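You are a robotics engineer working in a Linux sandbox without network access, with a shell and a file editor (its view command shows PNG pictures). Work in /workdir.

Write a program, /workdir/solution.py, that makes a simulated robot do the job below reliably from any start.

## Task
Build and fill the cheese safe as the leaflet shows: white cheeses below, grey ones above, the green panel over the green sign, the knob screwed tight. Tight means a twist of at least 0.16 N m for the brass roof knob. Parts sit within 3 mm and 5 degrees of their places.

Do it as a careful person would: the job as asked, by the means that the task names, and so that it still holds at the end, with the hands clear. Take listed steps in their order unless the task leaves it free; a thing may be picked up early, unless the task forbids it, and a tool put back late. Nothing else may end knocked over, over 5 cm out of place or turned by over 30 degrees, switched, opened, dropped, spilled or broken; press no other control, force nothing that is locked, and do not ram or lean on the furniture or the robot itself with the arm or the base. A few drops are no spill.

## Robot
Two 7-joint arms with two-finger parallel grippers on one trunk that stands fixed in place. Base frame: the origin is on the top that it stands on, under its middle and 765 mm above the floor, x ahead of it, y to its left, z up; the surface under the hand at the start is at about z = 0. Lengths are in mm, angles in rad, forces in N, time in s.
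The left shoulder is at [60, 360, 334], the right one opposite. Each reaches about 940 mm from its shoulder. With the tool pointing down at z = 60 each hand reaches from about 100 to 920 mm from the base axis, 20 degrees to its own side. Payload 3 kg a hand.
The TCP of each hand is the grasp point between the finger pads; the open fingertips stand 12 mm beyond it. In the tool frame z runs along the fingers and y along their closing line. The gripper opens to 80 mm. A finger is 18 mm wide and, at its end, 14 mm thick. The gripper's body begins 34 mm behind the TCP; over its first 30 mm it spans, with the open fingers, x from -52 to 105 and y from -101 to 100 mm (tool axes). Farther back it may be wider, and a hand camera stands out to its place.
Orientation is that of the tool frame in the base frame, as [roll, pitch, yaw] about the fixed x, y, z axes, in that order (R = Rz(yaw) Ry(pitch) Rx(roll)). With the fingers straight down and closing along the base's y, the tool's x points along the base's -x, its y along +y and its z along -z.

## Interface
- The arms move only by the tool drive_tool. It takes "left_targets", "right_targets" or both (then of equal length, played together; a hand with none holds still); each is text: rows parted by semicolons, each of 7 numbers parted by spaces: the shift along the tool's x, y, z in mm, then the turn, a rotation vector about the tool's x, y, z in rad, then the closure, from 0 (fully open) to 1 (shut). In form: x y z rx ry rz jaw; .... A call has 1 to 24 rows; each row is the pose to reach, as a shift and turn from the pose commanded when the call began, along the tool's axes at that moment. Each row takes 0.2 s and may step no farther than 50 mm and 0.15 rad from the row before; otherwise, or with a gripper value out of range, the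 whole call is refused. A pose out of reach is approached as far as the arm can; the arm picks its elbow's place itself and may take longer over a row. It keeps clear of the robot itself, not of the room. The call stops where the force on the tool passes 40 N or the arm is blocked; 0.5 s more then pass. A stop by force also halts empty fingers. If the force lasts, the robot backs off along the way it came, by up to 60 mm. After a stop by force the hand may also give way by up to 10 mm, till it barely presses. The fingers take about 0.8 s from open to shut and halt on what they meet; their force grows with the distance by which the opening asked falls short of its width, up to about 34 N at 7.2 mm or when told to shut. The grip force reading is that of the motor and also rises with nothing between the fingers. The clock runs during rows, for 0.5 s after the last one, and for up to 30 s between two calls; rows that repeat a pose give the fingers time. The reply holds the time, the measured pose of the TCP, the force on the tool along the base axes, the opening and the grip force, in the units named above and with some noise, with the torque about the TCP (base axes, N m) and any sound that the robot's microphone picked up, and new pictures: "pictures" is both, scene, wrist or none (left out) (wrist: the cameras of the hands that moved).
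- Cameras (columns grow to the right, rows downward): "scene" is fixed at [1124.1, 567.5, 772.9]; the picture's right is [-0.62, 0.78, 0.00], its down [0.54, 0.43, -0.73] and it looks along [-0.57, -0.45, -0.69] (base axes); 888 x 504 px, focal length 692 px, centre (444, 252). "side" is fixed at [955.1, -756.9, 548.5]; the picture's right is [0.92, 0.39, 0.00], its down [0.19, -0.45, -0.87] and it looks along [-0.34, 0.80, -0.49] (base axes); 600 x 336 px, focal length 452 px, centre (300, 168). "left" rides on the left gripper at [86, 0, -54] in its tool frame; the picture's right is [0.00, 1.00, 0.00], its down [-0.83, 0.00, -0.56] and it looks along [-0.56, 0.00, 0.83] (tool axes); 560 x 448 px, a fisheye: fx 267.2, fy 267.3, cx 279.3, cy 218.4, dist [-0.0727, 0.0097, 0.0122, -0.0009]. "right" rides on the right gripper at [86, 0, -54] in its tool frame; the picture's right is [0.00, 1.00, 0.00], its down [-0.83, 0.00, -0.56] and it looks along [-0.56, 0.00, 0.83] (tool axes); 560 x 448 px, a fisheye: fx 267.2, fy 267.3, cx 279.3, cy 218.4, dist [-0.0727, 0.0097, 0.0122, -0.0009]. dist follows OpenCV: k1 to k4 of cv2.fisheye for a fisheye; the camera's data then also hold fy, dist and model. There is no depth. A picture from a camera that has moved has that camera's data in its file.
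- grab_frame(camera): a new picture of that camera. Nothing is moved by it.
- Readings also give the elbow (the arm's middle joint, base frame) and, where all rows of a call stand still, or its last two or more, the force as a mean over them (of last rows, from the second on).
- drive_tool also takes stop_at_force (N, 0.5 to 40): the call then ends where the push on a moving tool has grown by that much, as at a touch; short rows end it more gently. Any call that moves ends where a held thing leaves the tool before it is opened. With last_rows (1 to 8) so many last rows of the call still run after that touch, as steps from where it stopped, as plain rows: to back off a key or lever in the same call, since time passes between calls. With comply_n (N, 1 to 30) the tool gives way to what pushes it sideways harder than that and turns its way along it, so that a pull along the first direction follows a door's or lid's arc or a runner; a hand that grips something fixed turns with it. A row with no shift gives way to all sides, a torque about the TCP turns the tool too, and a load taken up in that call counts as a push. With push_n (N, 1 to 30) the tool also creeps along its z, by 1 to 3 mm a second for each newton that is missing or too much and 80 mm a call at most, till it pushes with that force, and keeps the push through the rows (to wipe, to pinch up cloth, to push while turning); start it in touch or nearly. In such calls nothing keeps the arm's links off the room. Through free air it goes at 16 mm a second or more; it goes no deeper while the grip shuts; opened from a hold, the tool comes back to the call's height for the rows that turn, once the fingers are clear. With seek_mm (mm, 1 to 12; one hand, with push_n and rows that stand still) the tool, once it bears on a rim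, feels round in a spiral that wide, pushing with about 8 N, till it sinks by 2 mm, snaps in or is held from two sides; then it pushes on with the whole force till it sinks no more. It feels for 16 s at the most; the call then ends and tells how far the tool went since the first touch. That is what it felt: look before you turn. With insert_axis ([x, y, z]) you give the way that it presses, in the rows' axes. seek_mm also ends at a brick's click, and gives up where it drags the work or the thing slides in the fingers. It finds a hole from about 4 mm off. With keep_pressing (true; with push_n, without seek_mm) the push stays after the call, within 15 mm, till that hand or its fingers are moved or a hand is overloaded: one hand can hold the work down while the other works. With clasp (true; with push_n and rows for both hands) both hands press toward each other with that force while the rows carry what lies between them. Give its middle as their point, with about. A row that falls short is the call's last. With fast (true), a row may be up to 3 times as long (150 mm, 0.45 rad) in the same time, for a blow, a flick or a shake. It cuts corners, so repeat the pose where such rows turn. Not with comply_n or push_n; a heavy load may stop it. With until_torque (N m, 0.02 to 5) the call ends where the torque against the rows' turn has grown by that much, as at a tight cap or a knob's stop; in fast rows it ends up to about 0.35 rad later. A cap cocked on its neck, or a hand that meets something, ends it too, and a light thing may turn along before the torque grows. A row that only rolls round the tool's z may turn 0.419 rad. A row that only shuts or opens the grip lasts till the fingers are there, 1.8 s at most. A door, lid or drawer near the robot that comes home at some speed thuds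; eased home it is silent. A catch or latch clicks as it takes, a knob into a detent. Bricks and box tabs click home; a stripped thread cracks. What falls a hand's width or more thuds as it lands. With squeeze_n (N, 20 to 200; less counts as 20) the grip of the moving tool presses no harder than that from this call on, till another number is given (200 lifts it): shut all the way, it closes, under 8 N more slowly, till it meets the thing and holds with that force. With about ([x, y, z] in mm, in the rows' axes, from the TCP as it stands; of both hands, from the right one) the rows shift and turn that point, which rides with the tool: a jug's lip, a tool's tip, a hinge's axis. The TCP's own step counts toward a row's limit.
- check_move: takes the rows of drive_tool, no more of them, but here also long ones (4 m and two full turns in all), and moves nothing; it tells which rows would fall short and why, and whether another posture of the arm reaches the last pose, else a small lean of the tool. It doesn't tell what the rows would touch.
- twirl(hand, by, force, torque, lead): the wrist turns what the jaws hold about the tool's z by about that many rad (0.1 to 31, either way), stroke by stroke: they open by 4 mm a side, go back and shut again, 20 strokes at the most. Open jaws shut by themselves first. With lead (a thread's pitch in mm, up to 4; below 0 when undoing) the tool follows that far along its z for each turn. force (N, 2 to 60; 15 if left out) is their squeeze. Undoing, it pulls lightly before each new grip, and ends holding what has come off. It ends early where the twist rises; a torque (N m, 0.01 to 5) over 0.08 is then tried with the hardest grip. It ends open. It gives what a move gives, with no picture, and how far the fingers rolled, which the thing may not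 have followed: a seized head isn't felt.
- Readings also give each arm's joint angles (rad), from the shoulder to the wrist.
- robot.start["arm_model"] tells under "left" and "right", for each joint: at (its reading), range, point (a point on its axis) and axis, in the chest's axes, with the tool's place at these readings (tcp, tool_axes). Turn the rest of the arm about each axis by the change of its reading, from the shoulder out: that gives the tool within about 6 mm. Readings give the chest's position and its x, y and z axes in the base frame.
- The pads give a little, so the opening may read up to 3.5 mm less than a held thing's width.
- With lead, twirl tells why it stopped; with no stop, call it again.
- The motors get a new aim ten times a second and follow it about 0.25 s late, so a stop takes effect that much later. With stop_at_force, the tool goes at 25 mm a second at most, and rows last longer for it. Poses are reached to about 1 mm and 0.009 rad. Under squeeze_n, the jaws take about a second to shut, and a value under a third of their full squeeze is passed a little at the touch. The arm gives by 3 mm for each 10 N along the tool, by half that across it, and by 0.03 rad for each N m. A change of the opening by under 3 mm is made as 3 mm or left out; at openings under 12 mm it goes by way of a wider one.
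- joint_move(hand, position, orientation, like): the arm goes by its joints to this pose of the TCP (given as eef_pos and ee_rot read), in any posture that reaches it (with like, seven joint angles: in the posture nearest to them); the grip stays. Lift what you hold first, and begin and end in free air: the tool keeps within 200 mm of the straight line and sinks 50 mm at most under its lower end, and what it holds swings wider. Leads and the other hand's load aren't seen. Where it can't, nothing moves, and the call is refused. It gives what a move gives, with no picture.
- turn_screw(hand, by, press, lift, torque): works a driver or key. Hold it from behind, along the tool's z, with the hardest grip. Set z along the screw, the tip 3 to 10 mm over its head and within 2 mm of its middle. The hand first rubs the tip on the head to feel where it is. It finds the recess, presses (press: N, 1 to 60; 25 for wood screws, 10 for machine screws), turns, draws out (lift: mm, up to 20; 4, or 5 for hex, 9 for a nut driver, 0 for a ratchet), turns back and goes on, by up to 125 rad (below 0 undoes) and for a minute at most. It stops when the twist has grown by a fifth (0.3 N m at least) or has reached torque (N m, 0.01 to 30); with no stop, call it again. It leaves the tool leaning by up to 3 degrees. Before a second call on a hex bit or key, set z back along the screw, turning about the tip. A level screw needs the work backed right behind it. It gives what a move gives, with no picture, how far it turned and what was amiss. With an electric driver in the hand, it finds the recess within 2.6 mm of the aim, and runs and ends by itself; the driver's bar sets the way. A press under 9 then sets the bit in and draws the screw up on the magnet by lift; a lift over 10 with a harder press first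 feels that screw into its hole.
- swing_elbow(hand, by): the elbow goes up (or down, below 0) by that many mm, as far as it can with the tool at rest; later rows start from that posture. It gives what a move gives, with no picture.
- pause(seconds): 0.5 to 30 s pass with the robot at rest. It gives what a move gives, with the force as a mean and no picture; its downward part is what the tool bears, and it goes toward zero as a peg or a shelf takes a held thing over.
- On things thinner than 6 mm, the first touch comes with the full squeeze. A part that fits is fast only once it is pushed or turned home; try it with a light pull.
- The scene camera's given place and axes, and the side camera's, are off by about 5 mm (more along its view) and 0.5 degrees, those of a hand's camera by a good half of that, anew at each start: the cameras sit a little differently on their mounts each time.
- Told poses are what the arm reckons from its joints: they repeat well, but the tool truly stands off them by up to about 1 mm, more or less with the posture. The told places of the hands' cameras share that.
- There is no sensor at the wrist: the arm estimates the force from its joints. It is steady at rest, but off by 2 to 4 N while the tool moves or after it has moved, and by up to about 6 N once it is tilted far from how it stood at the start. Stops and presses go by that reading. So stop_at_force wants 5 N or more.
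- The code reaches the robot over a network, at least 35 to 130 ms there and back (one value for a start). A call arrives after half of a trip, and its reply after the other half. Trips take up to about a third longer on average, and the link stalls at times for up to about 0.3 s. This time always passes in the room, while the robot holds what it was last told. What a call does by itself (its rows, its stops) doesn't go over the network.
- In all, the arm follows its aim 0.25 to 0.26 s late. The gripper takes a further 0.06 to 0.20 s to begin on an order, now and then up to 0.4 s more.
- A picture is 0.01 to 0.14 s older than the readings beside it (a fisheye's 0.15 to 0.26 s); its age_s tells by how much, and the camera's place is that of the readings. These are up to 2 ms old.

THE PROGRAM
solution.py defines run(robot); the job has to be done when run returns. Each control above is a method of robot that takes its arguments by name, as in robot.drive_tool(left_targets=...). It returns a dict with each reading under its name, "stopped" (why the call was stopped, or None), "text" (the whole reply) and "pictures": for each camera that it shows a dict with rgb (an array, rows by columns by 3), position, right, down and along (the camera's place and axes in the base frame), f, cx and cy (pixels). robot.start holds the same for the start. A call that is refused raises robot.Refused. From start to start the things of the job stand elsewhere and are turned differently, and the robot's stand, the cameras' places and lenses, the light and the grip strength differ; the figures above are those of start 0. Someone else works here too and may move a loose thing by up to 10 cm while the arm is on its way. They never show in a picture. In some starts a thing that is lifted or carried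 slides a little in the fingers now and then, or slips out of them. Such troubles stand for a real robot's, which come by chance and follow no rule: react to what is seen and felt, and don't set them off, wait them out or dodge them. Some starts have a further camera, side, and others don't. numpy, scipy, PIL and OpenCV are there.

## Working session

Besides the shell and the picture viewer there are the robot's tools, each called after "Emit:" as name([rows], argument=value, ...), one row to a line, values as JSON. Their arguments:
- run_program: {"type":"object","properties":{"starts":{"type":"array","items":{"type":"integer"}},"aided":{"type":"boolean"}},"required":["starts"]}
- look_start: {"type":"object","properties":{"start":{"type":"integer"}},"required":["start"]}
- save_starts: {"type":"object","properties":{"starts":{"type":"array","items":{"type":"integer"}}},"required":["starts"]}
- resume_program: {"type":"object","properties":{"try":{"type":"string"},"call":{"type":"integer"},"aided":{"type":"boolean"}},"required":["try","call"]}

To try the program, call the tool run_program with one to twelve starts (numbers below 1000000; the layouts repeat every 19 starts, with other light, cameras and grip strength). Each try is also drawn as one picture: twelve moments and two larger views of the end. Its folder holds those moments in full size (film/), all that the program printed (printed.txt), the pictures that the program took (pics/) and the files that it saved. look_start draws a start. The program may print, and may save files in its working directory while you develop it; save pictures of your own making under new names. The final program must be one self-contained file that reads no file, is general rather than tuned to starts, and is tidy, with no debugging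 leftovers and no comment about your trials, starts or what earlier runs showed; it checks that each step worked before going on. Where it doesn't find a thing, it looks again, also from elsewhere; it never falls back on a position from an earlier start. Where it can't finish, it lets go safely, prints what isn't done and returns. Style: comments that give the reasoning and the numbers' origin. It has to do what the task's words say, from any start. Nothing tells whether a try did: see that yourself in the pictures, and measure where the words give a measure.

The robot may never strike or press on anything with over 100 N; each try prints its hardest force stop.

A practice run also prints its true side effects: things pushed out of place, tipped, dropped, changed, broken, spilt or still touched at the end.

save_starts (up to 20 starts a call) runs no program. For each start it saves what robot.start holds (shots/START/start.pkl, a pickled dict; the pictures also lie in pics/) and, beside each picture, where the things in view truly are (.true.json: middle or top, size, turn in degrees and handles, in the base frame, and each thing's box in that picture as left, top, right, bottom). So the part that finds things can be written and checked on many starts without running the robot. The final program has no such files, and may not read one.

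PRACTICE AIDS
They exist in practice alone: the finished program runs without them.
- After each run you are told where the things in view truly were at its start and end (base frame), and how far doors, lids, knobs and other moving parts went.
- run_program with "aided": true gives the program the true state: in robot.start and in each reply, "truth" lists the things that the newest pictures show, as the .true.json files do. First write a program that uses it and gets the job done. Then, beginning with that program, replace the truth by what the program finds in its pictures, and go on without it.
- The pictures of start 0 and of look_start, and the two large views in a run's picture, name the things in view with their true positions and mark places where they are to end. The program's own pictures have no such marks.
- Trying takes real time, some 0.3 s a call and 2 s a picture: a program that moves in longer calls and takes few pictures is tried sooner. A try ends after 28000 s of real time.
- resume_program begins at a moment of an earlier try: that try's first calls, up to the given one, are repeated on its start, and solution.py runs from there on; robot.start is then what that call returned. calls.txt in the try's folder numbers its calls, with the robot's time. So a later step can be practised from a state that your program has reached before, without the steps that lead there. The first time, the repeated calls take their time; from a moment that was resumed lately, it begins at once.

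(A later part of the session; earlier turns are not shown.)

```bash
cd /workdir && ls -la . src dev tmp | head -120 && wc -l src/*.py
```

```text
.:
total 108
drwxr-xr-x  9 agent agent  4096 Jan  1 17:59 .
drwxr-xr-x 22 root  root   4096 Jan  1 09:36 ..
drwxr-xr-x  2 agent agent  4096 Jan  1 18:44 dev
drwxr-xr-x  2 agent agent  4096 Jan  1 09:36 pics
drwxr-xr-x 22 agent agent  4096 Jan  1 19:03 runs
drwxr-xr-x 20 agent agent  4096 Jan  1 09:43 shots
-rw-r--r--  1 agent agent 68580 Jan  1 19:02 solution.py
drwxr-xr-x  2 agent agent  4096 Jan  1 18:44 src
drwxr-xr-x  3 agent agent  4096 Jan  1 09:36 start0
drwxr-xr-x  2 agent agent  4096 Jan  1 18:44 tmp

dev:
total 64
drwxr-xr-x 2 agent agent 4096 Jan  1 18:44 .
drwxr-xr-x 9 agent agent 4096 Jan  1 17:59 ..
-rw-r--r-- 1 agent agent  346 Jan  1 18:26 build.py
-rw-r--r-- 1 agent agent 2499 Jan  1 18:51 data.py
-rw-r--r-- 1 agent agent 4374 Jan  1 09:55 dims.py
-rw-r--r-- 1 agent agent 1265 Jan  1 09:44 e1.py
-rw-r--r-- 1 agent agent 1575 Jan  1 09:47 e2.py
-rw-r--r-- 1 agent agent 1944 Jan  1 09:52 e3.py
-rw-r--r-- 1 agent agent 3698 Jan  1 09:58 e4.py
-rw-r--r-- 1 agent agent  692 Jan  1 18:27 guard.py
-rw-r--r-- 1 agent agent  857 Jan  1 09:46 mont.py
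-rw-r--r-- 1 agent agent 2328 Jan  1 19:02 t_dev.py
-rw-r--r-- 1 agent agent 1081 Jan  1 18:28 t_survey.py
-rw-r--r-- 1 agent agent 2128 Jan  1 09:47 vis.py
-rw-r--r-- 1 agent agent 2636 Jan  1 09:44 xlib.py

src:
total 84
drwxr-xr-x 2 agent agent  4096 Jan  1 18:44 .
drwxr-xr-x 9 agent agent  4096 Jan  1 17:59 ..
-rw-r--r-- 1 agent agent  4696 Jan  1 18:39 a_geometry.py
-rw-r--r-- 1 agent agent 11596 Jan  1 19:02 b_shapes.py
-rw-r--r-- 1 agent agent  9339 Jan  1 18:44 c_sight.py
-rw-r--r-- 1 agent agent  6958 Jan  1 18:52 d_search.py
-rw-r--r-- 1 agent agent  7788 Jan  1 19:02 e_arm.py
-rw-r--r-- 1 agent agent  8901 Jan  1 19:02 f_scene.py
-rw-r--r-- 1 agent agent 16281 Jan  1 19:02 g_job.py

tmp:
total 20612
drwxr-xr-x 2 agent agent    4096 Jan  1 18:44 .
drwxr-xr-x 9 agent agent    4096 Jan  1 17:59 ..
-rw-r--r-- 1 agent agent  610900 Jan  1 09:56 a.png
-rw-r--r-- 1 agent agent 2782238 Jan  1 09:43 b.png
-rw-r--r-- 1 agent agent      41 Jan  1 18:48 cfg.json
-rw-r--r-- 1 agent agent 4991544 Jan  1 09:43 g0.png
-rw-r--r-- 1 agent agent 4868294 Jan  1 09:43 g1.png
-rw-r--r-- 1 agent agent 5107549 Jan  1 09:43 g2.png
-rw-r--r-- 1 agent agent 1656017 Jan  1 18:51 m.png
-rw-r--r-- 1 agent agent 1053306 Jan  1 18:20 m1.png
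-rw-r--r-- 1 agent agent    3967 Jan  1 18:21 t.py
-rw-r--r-- 1 agent agent     362 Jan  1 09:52 t2.py
  147 src/a_geometry.py
  261 src/b_shapes.py
  186 src/c_sight.py
  123 src/d_search.py
  165 src/e_arm.py
  179 src/f_scene.py
  320 src/g_job.py
 1381 total
```

```bash
cd /workdir && cat src/a_geometry.py src/b_shapes.py
```

```text
import functools
import itertools

import cv2
import numpy as np
from scipy.spatial.transform import Rotation

rad = np.radians
UP = np.array([0.0, 0.0, 1.0])


# ---------------------------------------------------------------- geometry
# Poses are 4 x 4 matrices; lengths are in mm.

def shift(x=0.0, y=0.0, z=0.0):
    T = np.eye(4)
    T[:3, 3] = x, y, z
    return T


def turn(x=0.0, y=0.0, z=0.0):
    """The turn by this rotation vector."""
    T = np.eye(4)
    T[:3, :3] = Rotation.from_rotvec([x, y, z]).as_matrix()
    return T


def inv(T):
    out = np.eye(4)
    out[:3, :3] = T[:3, :3].T
    out[:3, 3] = -T[:3, :3].T @ T[:3, 3]
    return out


def carry(T, points):
    return np.asarray(points, float) @ T[:3, :3].T + T[:3, 3]


def rotvec(T):
    return Rotation.from_matrix(T[:3, :3]).as_rotvec()


def yaw_of(T):
    return np.arctan2(T[1, 0] - T[0, 1], T[0, 0] + T[1, 1])


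def tilt_of(T):
    return np.arccos(np.clip(T[2, 2], -1, 1))


def wrap(angle, period=2 * np.pi):
    return (angle + period / 2) % period - period / 2


def unit(v):
    v = np.asarray(v, float)
    return v / (np.linalg.norm(v, axis=-1, keepdims=True) + 1e-12)


def nudged(T, step, about):
    """T after a shift step[:3] and a turn step[3:] about a point, both in base axes."""
    return shift(*(about + step[:3])) @ turn(*step[3:]) @ shift(*-about) @ T


def apart(A, B):
    """Distance and angle between two poses."""
    return np.linalg.norm(A[:3, 3] - B[:3, 3]), np.linalg.norm(rotvec(inv(A) @ B))


def between(A, B, share):
    out = A @ turn(*rotvec(inv(A) @ B) * share)
    out[:3, 3] = A[:3, 3] + share * (B[:3, 3] - A[:3, 3])
    return out


def rectangle(width, depth, x=0.0, y=0.0):
    return np.array([[-1, -1], [1, -1], [1, 1], [-1, 1]]) * [width / 2, depth / 2] + [x, y]


def polygon(radius, corners, x=0.0, phase=0.0):
    a = phase + np.arange(corners) * 2 * np.pi / corners
    return np.c_[x + radius * np.cos(a), radius * np.sin(a)]


def at_height(outline, z):
    return np.c_[outline, np.full(len(outline), float(z))]


class Solid:
    """A convex body between two outlines with matching corners, kept as its face planes."""

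    def __init__(self, lower, upper):
        lower, upper = np.asarray(lower, float), np.asarray(upper, float)
        self.corners = np.vstack([lower, upper])
        self.middle = self.corners.mean(0)
        self.radius = np.linalg.norm(self.corners - self.middle, axis=1).max()
        self.lower, self.upper = lower, upper
        along = np.roll(lower, -1, 0) - lower
        caps = [np.cross(o[1] - o[0], o[2] - o[1]) for o in (lower, upper)]
        normals = unit(np.vstack([np.cross(along, upper - lower)] + caps))
        on = np.vstack([lower, lower[0], upper[0]])
        self.normals = normals * np.sign(((on - self.middle) * normals).sum(1))[:, None]
        self.offsets = (on * self.normals).sum(1)

    def distance(self, points):
        """Distance from the body (a lower bound beyond its edges), below 0 inside."""
        return (points @ self.normals.T - self.offsets).max(-1)

    def blocks(self, points, eye, grow):
        """Which of the sight lines from the points to the eye pass through the body."""
        start = points @ self.normals.T - self.offsets - grow
        rate = (eye - points) @ self.normals.T
        rate[np.abs(rate) < 1e-9] = 1e-9
        t = -start / rate
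        enter = np.where(rate < 0, t, 0).max(1).clip(0)
        leave = np.where(rate > 0, t, 1).min(1).clip(None, 1)
        return enter < leave

    def skin(self, gap):
        """Points all over the surface, about gap apart."""
        def line(a, b):
            return np.linspace(a, b, int(np.linalg.norm(b - a, axis=-1).max() / gap) + 2)
        quads = [(self.lower[k - 1], self.lower[k], self.upper[k - 1], self.upper[k])
                 for k in range(len(self.lower))]
        for cap in (self.lower, self.upper):
            quads += [(cap[k], cap[k + 1], cap[-1 - k], cap[-2 - k])
                      for k in range(len(cap) // 2 - 1)]
        sheets = []
        for a, b, c, d in quads:
            sides = line(np.array([a, c]), np.array([b, d]))
            sheets.append(line(sides[:, 0], sides[:, 1]).reshape(-1, 3))
        return np.unique(np.vstack(sheets).round(2), axis=0)


def prism(outline, low, high):
    return Solid(at_height(outline, low), at_height(outline, high))


def box(x0, x1, y0, y1, z0, z1):
    return prism(rectangle(x1 - x0, y1 - y0, (x0 + x1) / 2, (y0 + y1) / 2), z0, z1)


def hand_down(yaw=0.0, pitch=0.0):
    """Fingers down. At yaw 0 the camera is on the robot's side; pitch makes it look steeper."""
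    return turn(z=yaw) @ np.diag([-1.0, 1.0, -1.0, 1.0]) @ turn(y=pitch)


# ---------------------------------------------------------------- the kit and the hand

class Shape:
    """What a part looks like: solids for sight lines and clearance, edges to be fitted."""

    def __init__(self, name, solids, gap, pivot_z):
        self.name, self.solids, self.gap = name, solids, gap
        self.pivot = np.array([0.0, 0.0, pivot_z])
        self.points, self.tangents = np.zeros((0, 3)), np.zeros((0, 3))
        self.weights = np.zeros(0)
        self.rounds, self.rims, self.grasps, self.twins = [], [], [], [np.eye(4)]

    def skin(self):
        return np.vstack([solid.skin(7) for solid in self.solids])

    def bounds(self):
        return self.skin.min(0), self.skin.max(0)

    def line(self, a, b, weight=1.0):
        a, b = np.asarray(a, float), np.asarray(b, float)
        length = np.linalg.norm(b - a)
        count = max(1, round((length - 1.5) / self.gap))
        # The ends are left out: corners are blurred.
        share = (0.75 + (np.arange(count) + 0.5) / count * (length - 1.5)) / length
        self.add(a + share[:, None] * (b - a), np.tile(unit(b - a), (count, 1)), weight)

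    def add(self, points, tangents, weight):
        self.points = np.vstack([self.points, points])
        self.tangents = np.vstack([self.tangents, tangents])
        self.weights = np.r_[self.weights, np.full(len(points), weight)]

    def loop(self, corners, weight=1.0):
        for a, b in zip(corners, np.roll(corners, -1, 0)):
            self.line(a, b, weight)

    def uprights(self, outline, low, high, weight=1.0):
        for x, y in outline:
            self.line((x, y, low), (x, y, high), weight)

    def circle(self, radius, z, x=0.0, weight=1.0):
        ring = polygon(1.0, round(2 * np.pi * radius / self.gap))
        self.add(at_height(ring * radius + [x, 0], z), at_height(ring[:, ::-1] * [-1, 1], 0), weight)

    def alike(self, turns, over=False):
        """It looks the same after so many equal turns about its z, and perhaps upside down."""
        self.twins = [turn(z=2 * np.pi * k / turns) for k in range(turns)]
        if over:
            self.twins += [T @ shift(*self.pivot) @ turn(x=np.pi) @ shift(*-self.pivot) for T in self.twins]

    def grasp(self, z, yaw, width, pitches, cost=0.0, x=0.0):
        for pitch in pitches:
            self.grasps.append((shift(x, 0, z) @ hand_down(yaw, rad(pitch)), width, cost))

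    def edges_from(self, eye):
        """Edge points, tangents and weights; round walls and rims have theirs where the eye puts them."""
        points, tangents, weights = [self.points], [self.tangents], [self.weights]
        for radius, low, high in self.rounds:
            far = np.hypot(eye[0], eye[1])
            if far > radius * 1.2:
                z = np.arange(low + self.gap / 2, high, self.gap)
                for side in (-1, 1):
                    a = np.arctan2(eye[1], eye[0]) + side * np.arccos(radius / far)
                    points.append(np.c_[np.tile(radius * np.array([np.cos(a), np.sin(a)]), (len(z), 1)), z])
                    tangents.append(np.tile(UP, (len(z), 1)))
                    weights.append(np.ones(len(z)))
        for radius, z, rounding, side in self.rims:
            out = at_height(polygon(1.0, round(2 * np.pi * (radius + rounding) / self.gap)), 0)
            sight = eye - out * radius - z * UP
            across, up = (sight * out).sum(1), sight[:, 2]
            # The normal that the line of sight grazes, if the rounded quarter has it.
            angle = np.arctan2(up, across) + np.array([[-1], [1]]) * np.arccos(np.minimum(rounding / np.hypot(across, up), 1))
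            for a in angle:
                keep = (np.cos(a) > 0) & (side * np.sin(a) > 0)
                normal = out[keep] * np.cos(a[keep, None]) + UP * np.sin(a[keep, None])
                points.append(out[keep] * radius + z * UP + rounding * normal)
                tangents.append(unit(np.cross(normal, sight[keep])))
                weights.append(np.ones(keep.sum()))
        return np.vstack(points), np.vstack(tangents), np.concatenate(weights)


class Thing:
    """A shape at a pose. Once it is built in, seat is its pose in the base's axes."""

    def __init__(self, shape, pose):
        self.shape, self.pose, self.name, self.seat = shape, pose, shape.name, None
        self.flat = False       # known to lie flat on the table or a tray

    @property
    def pivot(self):
        return carry(self.pose, self.shape.pivot)


def leeway(shift_mm, height_mm, tilt, spin):
    return np.array([shift_mm, shift_mm, height_mm, tilt, tilt, spin], float)


FIXED = leeway(1e-3, 1e-3, 1e-5, 1e-5)
MOUNT_LEEWAY = leeway(3, 3, 0.01, 0.01)

# The kit's sizes were measured in the hand cameras' pictures. Every part has its origin in
# the middle of its underside. The base's x runs along its slots; its green sign is at -y.
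BASE_TOP, TRAY_TOP = 28.0, 8.0
POST_PLACE, POST_HEIGHT, SOCKET_DEPTH = 70.0, 115.0, 21.0
RING_PLACE, DISH_PLATE, SHELF_PLATE = 30.0, 6.0, 50.0
RECESS_DEPTH, SLOT_DEPTH, LIP_DEPTH = 5.0, 8.0, 5.0
PANEL_HEIGHT, BLOCK_TOP, STUD_TOP = 94.0, 42.0, 55.0
LEAFLET_LEAN = turn(y=-0.55)


def make_base():
    # The solid ends just under the top, so that what lies flush with the top counts as seen.
    s = Shape("base", [box(-92, 92, -92, 92, 0, BASE_TOP - 0.5)], 4.0, BASE_TOP)
    s.loop(at_height(rectangle(183.5, 183.5), BASE_TOP), 0.6)
    s.uprights(rectangle(184, 184), 2, BASE_TOP, 0.3)
    for x, y in rectangle(2 * POST_PLACE, 2 * POST_PLACE):
        s.loop(at_height(rectangle(22.4, 22.4, x, y), BASE_TOP), 1.5)
    for y in (-47, 47):
        s.loop(at_height(rectangle(101.2, 9, 0, y), BASE_TOP))
    s.loop(at_height(rectangle(113.3, 57.2), BASE_TOP), 0.6)
    s.alike(2)
    return s


def add_rings_and_tab(s, plate, tab_top):
    for x in (-RING_PLACE, RING_PLACE):
        s.solids.append(prism(polygon(24.5, 12, x), plate, plate + 4))
        s.circle(24.5, plate + 4, x, 0.5)
        s.circle(22.0, plate + 4, x, 0.5)
    s.solids.append(box(-6, 6, -15, 15, plate, tab_top - 1.5))
    s.loop(at_height(rectangle(11.6, 29), tab_top - 2), 0.5)
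    s.uprights(rectangle(12, 30), plate + 4, tab_top - 4, 0.5)
    s.alike(2)
    # The fingertips, 12 mm beyond the TCP, stay 4 mm over the rings.
    s.grasp(plate + 20.5, np.pi / 2, 12, (0, -15, 15))
    s.grasp(plate + 20.5, 0, 30, (0, -15, 15), cost=3)


def make_dish():
    s = Shape("dish", [box(-56, 56, -28, 28, 0, DISH_PLATE)], 3.0, DISH_PLATE)
    s.loop(at_height(rectangle(112, 56), DISH_PLATE))
    s.loop(at_height(rectangle(112, 56), 0), 0.5)
    add_rings_and_tab(s, DISH_PLATE, 36)
    return s


def make_shelf():
    s = Shape("shelf", [box(-55, 55, -51, 51, 45, SHELF_PLATE)], 3.5, 40)
    s.loop(at_height(rectangle(110, 102), SHELF_PLATE))
    for y in (-47, 47):
        s.solids.append(box(-50, 50, y - 4, y + 4, 0, 45))
        s.loop(at_height(rectangle(100, 8, 0, y), 0))
        s.uprights(rectangle(100, 8, 0, y), 0, 45)
    for x in (-55, 55):
        s.line((x, -51, 45), (x, 51, 45), 0.5)
    add_rings_and_tab(s, SHELF_PLATE, 79)
    return s


def make_cheese():
    r, f = 20.35, 4.3       # the radius as it shows, and that of its rounded rims
    layers = [at_height(polygon(q, 16), z) for q, z in ((r - f, 0), (20, f), (20, 22 - f), (r - f, 22))]
    s = Shape("cheese", [Solid(a, b) for a, b in zip(layers, layers[1:])], 2.5, 11)
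    s.rims += [(r - f, 22 - f, f, 1), (r - f, f, f, -1)]
    s.rounds.append((r, f, 22 - f))
    s.alike(24, over=True)
    s.grasp(19.5, 0, 40, (0, -15, 15, -30, 30))
    return s


def make_post():
    arm = np.array([[11, -11], [11, -3.6], [6, -3.6], [6, 3.6], [11, 3.6]])
    outline = np.vstack([arm @ turn(z=k * np.pi / 2)[:2, :2].T for k in range(4)])
    s = Shape("post", [box(-6, 6, -6, 6, 0, POST_HEIGHT)], 2.5, POST_HEIGHT / 2)
    s.solids += [prism(rectangle(7.4, 7.4, x, y), 0, POST_HEIGHT) for x, y in rectangle(14.6, 14.6)]
    s.loop(at_height(outline, POST_HEIGHT), 2)
    s.loop(at_height(outline, 0), 2)
    s.uprights(outline[np.abs(outline).max(1) > 10], 0, POST_HEIGHT, 0.6)
    s.alike(4, over=True)
    s.grasp(POST_HEIGHT - 17, 0, 22, (0, -15, 15, -30, 30))
    return s


def make_panel():
    s = Shape("panel", [box(-63.5, 63.5, -3, 3, z, z + 13) for z in (0, 81)], 3.0, PANEL_HEIGHT / 2)
    s.solids += [box(x, x + 16.25, -3, 3, 13, 81) for x in (-63.5, 47.25)]
    s.solids.append(box(-48, 48, -0.5, 0.5, 13, 81))
    s.loop(at_height(rectangle(127, 6), PANEL_HEIGHT))
    s.loop(at_height(rectangle(127, 6), 0))
    s.uprights(rectangle(127, 6), 0, PANEL_HEIGHT)
    for y in (-3, 3):
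        s.loop(np.array([[x, y, z] for x, z in rectangle(94.5, 68, 0, 47)]), 0.4)
    s.alike(2, over=True)
    s.grasp(PANEL_HEIGHT - 6.5, 0, 6, (0, -15, 15))
    return s


def make_roof():
    eave, ridge, block = rectangle(178, 178), rectangle(39.4, 39.4), rectangle(33.6, 33.6)
    s = Shape("roof", [prism(eave, 0, 10.8), Solid(at_height(eave, 10.8), at_height(ridge, 25.7)),
                       prism(block, 25.7, BLOCK_TOP), prism(polygon(3, 8), BLOCK_TOP, STUD_TOP)], 3.5, 20)
    s.loop(at_height(eave, 10.8))
    s.loop(at_height(eave, 0), 0.5)
    s.uprights(eave, 0, 10.8)
    for a, b in zip(at_height(eave, 10.8), at_height(ridge, 25.7)):
        s.line(a, b, 0.3)
    s.loop(at_height(block, BLOCK_TOP - 0.3), 1.5)
    s.loop(at_height(block, 25.7))
    s.uprights(block, 25.7, BLOCK_TOP)
    s.alike(4)
    s.grasp(BLOCK_TOP - 1, 0, 33.6, (0,))
    return s


def make_knob():
    head = polygon(14.85 / np.cos(np.pi / 8), 8, phase=np.pi / 8)
    s = Shape("knob", [prism(head, 16.4, 26.5), prism(polygon(9.8, 12), 0, 16.4)], 2.0, 20)
    s.loop(at_height(head, 26.5))
    s.loop(at_height(head, 16.4), 0.7)
    s.circle(9.8, 0)
    s.rounds.append((9.8, 0, 16))
    s.alike(8)
    s.grasp(23, 0, 29.7, (0,))
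    return s


def make_rack():
    """The tray that holds posts and panels; its origin is in the middle of the row of posts."""
    s = Shape("rack", [box(-164.4, 164.4, -94.2, 174.2, 0, TRAY_TOP - 0.5)], 5.0, TRAY_TOP)
    s.loop(at_height(rectangle(313.6, 253.3, 0, 40), TRAY_TOP))
    for x in (-120, -40, 40, 120):
        for outline, top in ((rectangle(33.3, 33.3, x), 20), (rectangle(19.8, 89.5, x, 104), 24)):
            s.solids.append(prism(outline, TRAY_TOP, top))
            s.loop(at_height(outline, top))
    return s


def make_leaflet():
    """The card, 424 by 301, leaning back toward -x, and its flat foot."""
    card = [carry(LEAFLET_LEAN, at_height(rectangle(6, 424, -3), z)) for z in (0, 301)]
    s = Shape("leaflet", [Solid(*card), box(-170, -5, -212, 212, 0, 6)], 8.0, 0)
    s.loop(carry(LEAFLET_LEAN, [[0, -212, 0], [0, 212, 0], [0, 212, 301], [0, -212, 301]]))
    return s


BASE, DISH, SHELF, CHEESE, POST = make_base(), make_dish(), make_shelf(), make_cheese(), make_post()
PANEL, ROOF, KNOB, RACK, LEAFLET = make_panel(), make_roof(), make_knob(), make_rack(), make_leaflet()

# The hand in the tool's axes, from its data sheet and from pictures by the other hand:
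# body, the box on its back, camera and camera arm.
HAND = [box(-18, 18, -101, 101, -50, -34), box(-31, 31, -101, 101, -112, -50),
        box(-52, -25, -18, 18, -90, -48), box(74, 110, -22, 22, -82, -44), box(28, 86, -16, 16, -98, -64)]
FINGER = [box(-9.5, 9.5, 0, 15, -6, 12.5), box(-11, 11, 2, 27, -34, -6)]
ARM = Shape("arm", HAND + [box(-11, 11, -67, 67, -34, 12.5), prism(polygon(95, 8), -330, -112)], 8.0, 0)


def finger_poses(opening):
    return [turn(z=a) @ shift(y=opening / 2) for a in (0, np.pi)]
```

```bash
cd /workdir && cat src/c_sight.py src/d_search.py
```

```text
# ---------------------------------------------------------------- pictures

class View:
    """One picture with its camera's pose and what stood in the way when it was taken."""

    def __init__(self, picture, name, pose):
        self.name, self.pose = name, pose
        self.focus = np.array([picture["f"], picture.get("fy", picture["f"])])
        self.centre = np.array([picture["cx"], picture["cy"]])
        self.dist = picture["dist"] if picture.get("model") == "fisheye" else None
        self.rgb = np.asarray(picture["rgb"], np.float32)
        # Brightness and two colour differences: wood on wood differs in any of them.
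        mix = np.array([[0.3, 0.55, 0.15], [0.6, -0.6, 0.0], [0.2, 0.2, -0.4]], np.float32)
        self.image = cv2.GaussianBlur(self.rgb @ mix.T, (0, 0), 0.6)
        self.blockers, self.edgels = [], None

    @property
    def eye(self):
        return self.pose[:3, 3]

    def project(self, points):
        """Pixels of base-frame points, and which of them lie in the picture."""
        c = (points - self.eye) @ self.pose[:3, :3]
        r = np.hypot(c[..., 0], c[..., 1]) + 1e-9
        angle = np.arctan2(r, c[..., 2])
        if self.dist is None:
            out = np.tan(np.minimum(angle, 1.4))
        else:
            out = angle * np.polyval(list(self.dist[::-1]) + [1.0], angle * angle)
        uv = self.centre + self.focus * c[..., :2] * (out / r)[..., None]
        size = np.array(self.rgb.shape[1::-1])
        # The fisheye's picture is a disc that ends a little beyond 1.08 rad.
        return uv, (angle < 1.06) & (uv > 5).all(-1) & (uv < size - 6).all(-1)

    def rays(self, uv):
        """Base-frame directions of pixels."""
        flat = (uv - self.centre) / self.focus
        out = np.linalg.norm(flat, axis=-1, keepdims=True) + 1e-9
        angle = np.arctan(out)
        if self.dist is not None:
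            for _ in range(10):
                angle = out / np.polyval(list(self.dist[::-1]) + [1.0], np.minimum(angle * angle, 2))
        return np.concatenate([np.sin(angle) * flat / out, np.cos(angle)], -1) @ self.pose[:3, :3].T

    def sample(self, image, uv):
        uv = uv.astype(np.float32)
        flat = uv.reshape(len(uv), -1, 2)
        out = cv2.remap(image, flat, None, cv2.INTER_CUBIC, borderMode=cv2.BORDER_REPLICATE)
        return out.reshape(uv.shape[:-1] + image.shape[2:])

    def clear(self, points, things=(), own=None):
        """Which points no hand and none of the things hides.

        Other things are taken a little too large, so that their outlines are not mistaken
        for the point's edge; the point's own thing too small, so that its skin counts as seen.
        """
        free = np.ones(len(points), bool)
        if not len(points):
            return free
        middle = points.mean(0)
        spread = np.linalg.norm(points - middle, axis=1).max()
        bodies = [(solids, T, 2.0) for solids, T in self.blockers]
        bodies += [(t.shape.solids, t.pose, -0.25 if t is own else 0.3) for t in things]
        for solids, T, grow in bodies:
            back = inv(T)
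            local, eye, mid = carry(back, points), carry(back, self.eye), carry(back, middle)
            line = eye - mid
            for solid in solids:
                share = np.clip((solid.middle - mid) @ line / (line @ line), 0, 1)
                miss = np.linalg.norm(mid + share * line - solid.middle)
                if miss < solid.radius + spread + 3:
                    free &= ~solid.blocks(local, eye, grow)
        return free


class Trace:
    """The edges that a picture shows near those of one thing, point by point."""

    def __init__(self, view, thing, things, reach):
        self.view, self.thing = view, thing
        shape = thing.shape
        local, tangents, weight = shape.edges_from(carry(inv(thing.pose), view.eye))
        points = carry(thing.pose, local)
        uv, keep = view.project(points)
        keep[keep] = view.clear(points[keep], things, thing)
        step = view.project(points + tangents @ thing.pose[:3, :3].T * 0.5)[0] - uv
        # An edge counts by its length in the picture: 3 px make a full measurement.
        length = np.linalg.norm(step, axis=1) * 2 * shape.gap
        keep &= length > 0.7
        self.local, self.uv = local[keep], uv[keep]
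        self.weight = weight[keep] * np.minimum(length[keep] / 3, 1)
        along = unit(step[keep])
        self.normal = along[:, ::-1] * [1, -1]
        if not keep.any():
            return
        self.offsets = np.arange(-reach, reach + 0.1, 0.5)
        wide = np.array([-1, 0, 1]) * np.clip(length[keep] / 3, 0.6, 2.5)[:, None]
        grid = (self.uv[:, None, None] + self.offsets[None, :, None, None] * self.normal[:, None, None]
                + wide[:, None, :, None] * along[:, None, None])
        profile = view.sample(view.image, grid).mean(2)
        slope = np.linalg.norm(profile[:, 2:] - profile[:, :-2], axis=2)
        before, here, after = slope[:, :-2], slope[:, 1:-1], slope[:, 2:]
        peak = (here > before) & (here >= after)
        self.places = self.offsets[2:-2] + 0.25 * (before - after) / np.minimum(
            before - 2 * here + after, -1e-6) * peak
        # Grain and noise make about 3 grey levels a pixel, true edges 6 and more. The halo
        # beside a sharpened edge is told from it by being much the weaker of the two.
        strongest = cv2.dilate(here, np.ones((1, 11), np.uint8))
        self.strength = peak * here ** 2 / (here ** 2 + 5.0 ** 2) * (here / (strongest + 1e-6)) ** 1.5

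    def pull(self, sigma):
        """For each point: the way to its edge in px, the trust in it, and the point itself."""
        points = carry(self.thing.pose, self.local)
        uv = self.view.project(points)[0]
        way = self.places - ((uv - self.uv) * self.normal).sum(1)[:, None]
        like = self.strength * np.exp(-0.5 * (way / sigma) ** 2)
        total = like.sum(1)
        return (like * way).sum(1) / (total + 1e-9), total, points, uv

    def gradient(self, points, uv):
        """Pixels across the edge for each mm that a point moves along the base's axes."""
        moved = self.view.project(points[None] + np.eye(3)[:, None] * 0.1)[0]
        return ((moved - uv) * self.normal).sum(2).T / 0.1


def support(views, thing, things):
    """The share of a thing's visible edges that the pictures confirm, and their amount."""
    found = amount = 0.0
    for view in views:
        trace = Trace(view, thing, things, 4)
        if len(trace.local):
            found += trace.pull(0.9)[1].clip(0, 1) @ trace.weight
            amount += trace.weight.sum()
    return found / (amount + 3), amount


def fit(views, slack, things, sigmas=(3, 2, 1.2, 0.8), mounts=None, riders=()):
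    """Move things till their edges lie on the pictures' edges.

    slack: {thing: how far it may be off, in mm and rad along its own six axes}.
    riders: things that keep their seats on the first of these. mounts: {camera name: its
    mount's error}, which is then fitted too. Every edge point is drawn to the picture's
    edges within sigma pixels; sigma shrinks from round to round, so that a rough pose ends
    on the nearest true edges.
    """
    names = sorted(mounts or ())
    items = list(slack) + names
    block = {item: slice(6 * k, 6 * k + 6) for k, item in enumerate(items)}
    stiff = 1 / np.concatenate(list(slack.values()) + [MOUNT_LEEWAY] * len(names)) ** 2
    moved = np.zeros(6 * len(items))

    def columns(T, about, points, gradient):
        return np.c_[gradient @ T[:3, :3], np.cross(points - about, gradient) @ T[:3, :3]]

    for sigma in sigmas:
        traces = [Trace(v, t, things, np.ceil(2.5 * sigma + 2)) for v in views for t in [*slack, *riders]]
        traces = [t for t in traces if len(t.local)]
        for _ in range(4):
            normal, right = np.diag(stiff), -stiff * moved
            for trace in traces:
                view, thing = trace.view, trace.thing if trace.thing in slack else items[0]
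                way, total, points, uv = trace.pull(sigma)
                gradient = trace.gradient(points, uv)
                rows = np.zeros((len(way), len(moved)))
                rows[:, block[thing]] = columns(thing.pose, thing.pivot, points, gradient)
                if view.name in block:
                    rows[:, block[view.name]] = -columns(view.pose, view.eye, points, gradient)
                # Neighbouring points err alike, so each counts as less sure than it is.
                weight = trace.weight * total / (total + 0.15) / max(sigma, 1.0) ** 2
                normal += rows.T @ (rows * weight[:, None])
                right += rows.T @ (way * weight)
            step = np.linalg.solve(normal, right)
            moved += step
            for thing in slack:
                s, pivot = step[block[thing]], thing.shape.pivot
                thing.pose = thing.pose @ shift(*(pivot + s[:3])) @ turn(*s[3:]) @ shift(*-pivot)
            for rider in riders:
                rider.pose = items[0].pose @ rider.seat
            for name in names:
                change = shift(*step[block[name]][:3]) @ turn(*step[block[name]][3:])
                mounts[name] = mounts[name] @ change
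                for view in views:
                    if view.name == name:
                        view.pose = view.pose @ change


# ---------------------------------------------------------------- finding things

def edgels(view):
    """The picture's thin edges: where their rays meet a plane 1 mm under the camera, which
    way they would run if they were level (the same at every height), and how clear they are."""
    if view.edgels is None:
        dx, dy = (cv2.Scharr(view.image, cv2.CV_32F, *d) / 32 for d in ((1, 0), (0, 1)))
        xx, xy, yy = (cv2.GaussianBlur((a * b).sum(2), (0, 0), 0.7) for a, b in ((dx, dx), (dx, dy), (dy, dy)))
        across = np.arctan2(2 * xy, xx - yy) / 2
        normal = np.stack([np.cos(across), np.sin(across)], -1)
        size = np.sqrt(np.hypot(xx - yy, 2 * xy))
        uv = np.stack(np.meshgrid(*map(np.arange, size.shape[::-1])), -1).astype(np.float32)
        ridge = (size > 2.5) & (size >= view.sample(size, uv + normal)) & (size >= view.sample(size, uv - normal))
        uv, along, size = uv[ridge], normal[ridge][:, ::-1] * [1, -1], size[ridge]
        first, second = view.rays(uv), view.rays(uv + along)
        down = np.maximum(first[:, 2], second[:, 2]) < -0.3
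        first, second = (r[down, :2] / -r[down, 2:] for r in (first, second))
        way = np.arctan2(*(second - first).T[::-1])
        view.edgels = first, way, size[down] ** 2 / (size[down] ** 2 + 5.0 ** 2)
    return view.edgels


class Chart:
    """Maps of a piece of the table, one for each height and edge direction, from all views."""

    CELL, WAYS = 2.0, 12

    def __init__(self, views, low, high, things=()):
        self.views, self.things, self.low = views, things, np.array(low, float)
        self.size = tuple(((np.array(high) - low) / self.CELL).astype(int)[::-1])
        self.levels = {}

    def level(self, z):
        if z not in self.levels:
            rows, columns = self.size
            total, weight = np.zeros((self.WAYS,) + self.size, np.float32), np.full(self.size, 0.05, np.float32)
            xs, ys = (self.low[k] + (np.arange(n // 5) + 0.5) * n / (n // 5) * self.CELL
                      for k, n in enumerate((columns, rows)))
            spots = at_height(np.stack(np.meshgrid(xs, ys), -1).reshape(-1, 2), z)
            for view in self.views:
                seen = view.project(spots)[1]
                seen[seen] = view.clear(spots[seen], self.things)
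                if not seen.any() or view.eye[2] < z + 30:
                    continue
                # A near and steep view shows more than a far and flat one.
                far = np.linalg.norm(spots - view.eye, axis=1)
                worth = seen * np.minimum(1, 350 / far) ** 2 * ((view.eye[2] - z) / far) ** 2
                worth = cv2.resize(worth.reshape(len(ys), len(xs)).astype(np.float32), (columns, rows))
                total += worth * self.edge_maps(view, z)
                weight += worth
            self.levels[z] = total / weight
        return self.levels[z]

    def edge_maps(self, view, z):
        flat, way, strength = edgels(view)
        column, row = np.round((view.eye[:2] + flat * (view.eye[2] - z) - self.low) / self.CELL).astype(int).T
        keep = (row >= 0) & (row < self.size[0]) & (column >= 0) & (column < self.size[1])
        maps = np.zeros((self.WAYS,) + self.size, np.float32)
        place = way[keep] / np.pi * self.WAYS
        for step in (-1, 0, 1):
            share = np.exp(-0.5 * ((np.round(place) + step - place) / 0.8) ** 2)
            np.maximum.at(maps, ((np.round(place).astype(int) + step) % self.WAYS, row[keep], column[keep]),
                          (share * strength[keep]).astype(np.float32))
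        for plane in maps:
            plane[:] = cv2.GaussianBlur(cv2.dilate(plane, np.ones((3, 3), np.uint8)), (0, 0), 0.8)
            # Where there are edges everywhere, as on gauze or print, one more says little.
            plane -= 0.7 * cv2.blur(plane, (13, 13))
        return maps

    def candidates(self, shape, rest, floor, count):
        """The best poses (score, pose) of a shape that lies in the pose rest on this floor."""
        points, ways, weights = level_edges(shape, rest)
        turns = sum(np.allclose((rest @ T @ inv(rest))[:3, 2], UP, atol=1e-6) for T in shape.twins)
        radius = np.linalg.norm(points[:, :2], axis=1).max()
        yaws = np.arange(0, 2 * np.pi / turns, min(5 / radius, 0.2)) if turns < 12 else [0.0]
        pad = int(radius / self.CELL) + 2
        heights = (np.round((points[:, 2] + floor) / 3) * 3).astype(int)
        maps = {z: np.pad(self.level(z), ((0, 0), (pad, pad), (pad, pad))) for z in set(heights)}
        rows, columns = self.size
        best, best_yaw = np.full(self.size, -1, np.float32), np.zeros(self.size)
        for yaw in yaws:
            cells = np.round(carry(turn(z=yaw), points)[:, :2] / self.CELL).astype(int) + pad
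            planes = np.round((ways + yaw) / np.pi * self.WAYS).astype(int) % self.WAYS
            score = np.zeros(self.size, np.float32)
            for (u, v), z, plane, weight in zip(cells, heights, planes, weights):
                cv2.scaleAdd(maps[z][plane, v:v + rows, u:u + columns], weight, score, score)
            best_yaw[score > best] = yaw
            best = np.maximum(best, score)
        row, column = np.nonzero(best == cv2.dilate(best, np.ones((9, 9), np.uint8)))
        order = np.argsort(-best[row, column])[:count]
        return [(best[r, c], shift(*(self.low + self.CELL * np.array([c, r])), floor) @ turn(z=best_yaw[r, c]) @ rest)
                for r, c in zip(row[order], column[order])]


def level_edges(shape, rest):
    """Up to 120 points on the level edges that show from most sides above."""
    local, tangents, weights = shape.edges_from(carry(inv(rest), 1000 * UP))
    points, tangents = carry(rest, local), tangents @ rest[:3, :3].T
    seen = np.zeros(len(points))
    for eye in carry(inv(rest), at_height(polygon(200, 6, phase=0.3), 500)):
        seen += ~np.any([solid.blocks(local, eye, -0.25) for solid in shape.solids], 0)
    keep = np.nonzero((seen >= 5) & (np.abs(tangents[:, 2]) < 0.05))[0]
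    keep = keep[np.unique(np.linspace(0, len(keep) - 1, 120).astype(int))]
    return points[keep], np.arctan2(tangents[keep, 1], tangents[keep, 0]), weights[keep] / weights[keep].sum()


def best_views(views, thing, things, count=4):
    """The views that show most of a thing."""
    amounts = np.array([Trace(view, thing, things, 1).weight.sum() for view in views])
    return [views[k] for k in np.argsort(-amounts)[:count] if amounts[k] > 0.2 * amounts.max()]


def colour(views, thing, spots, things):
    """The logarithm of red, green and blue at these spots of a thing: the middle one of all."""
    points, found = carry(thing.pose, spots), []
    for view in views:
        uv, seen = view.project(points)
        seen &= view.clear(points, things, thing)
        if seen.sum() > 2:
            found.append(np.log(view.sample(view.rgb, uv[seen]).clip(4)))
    return np.median(np.vstack(found), 0) if found else np.full(3, np.nan)
```

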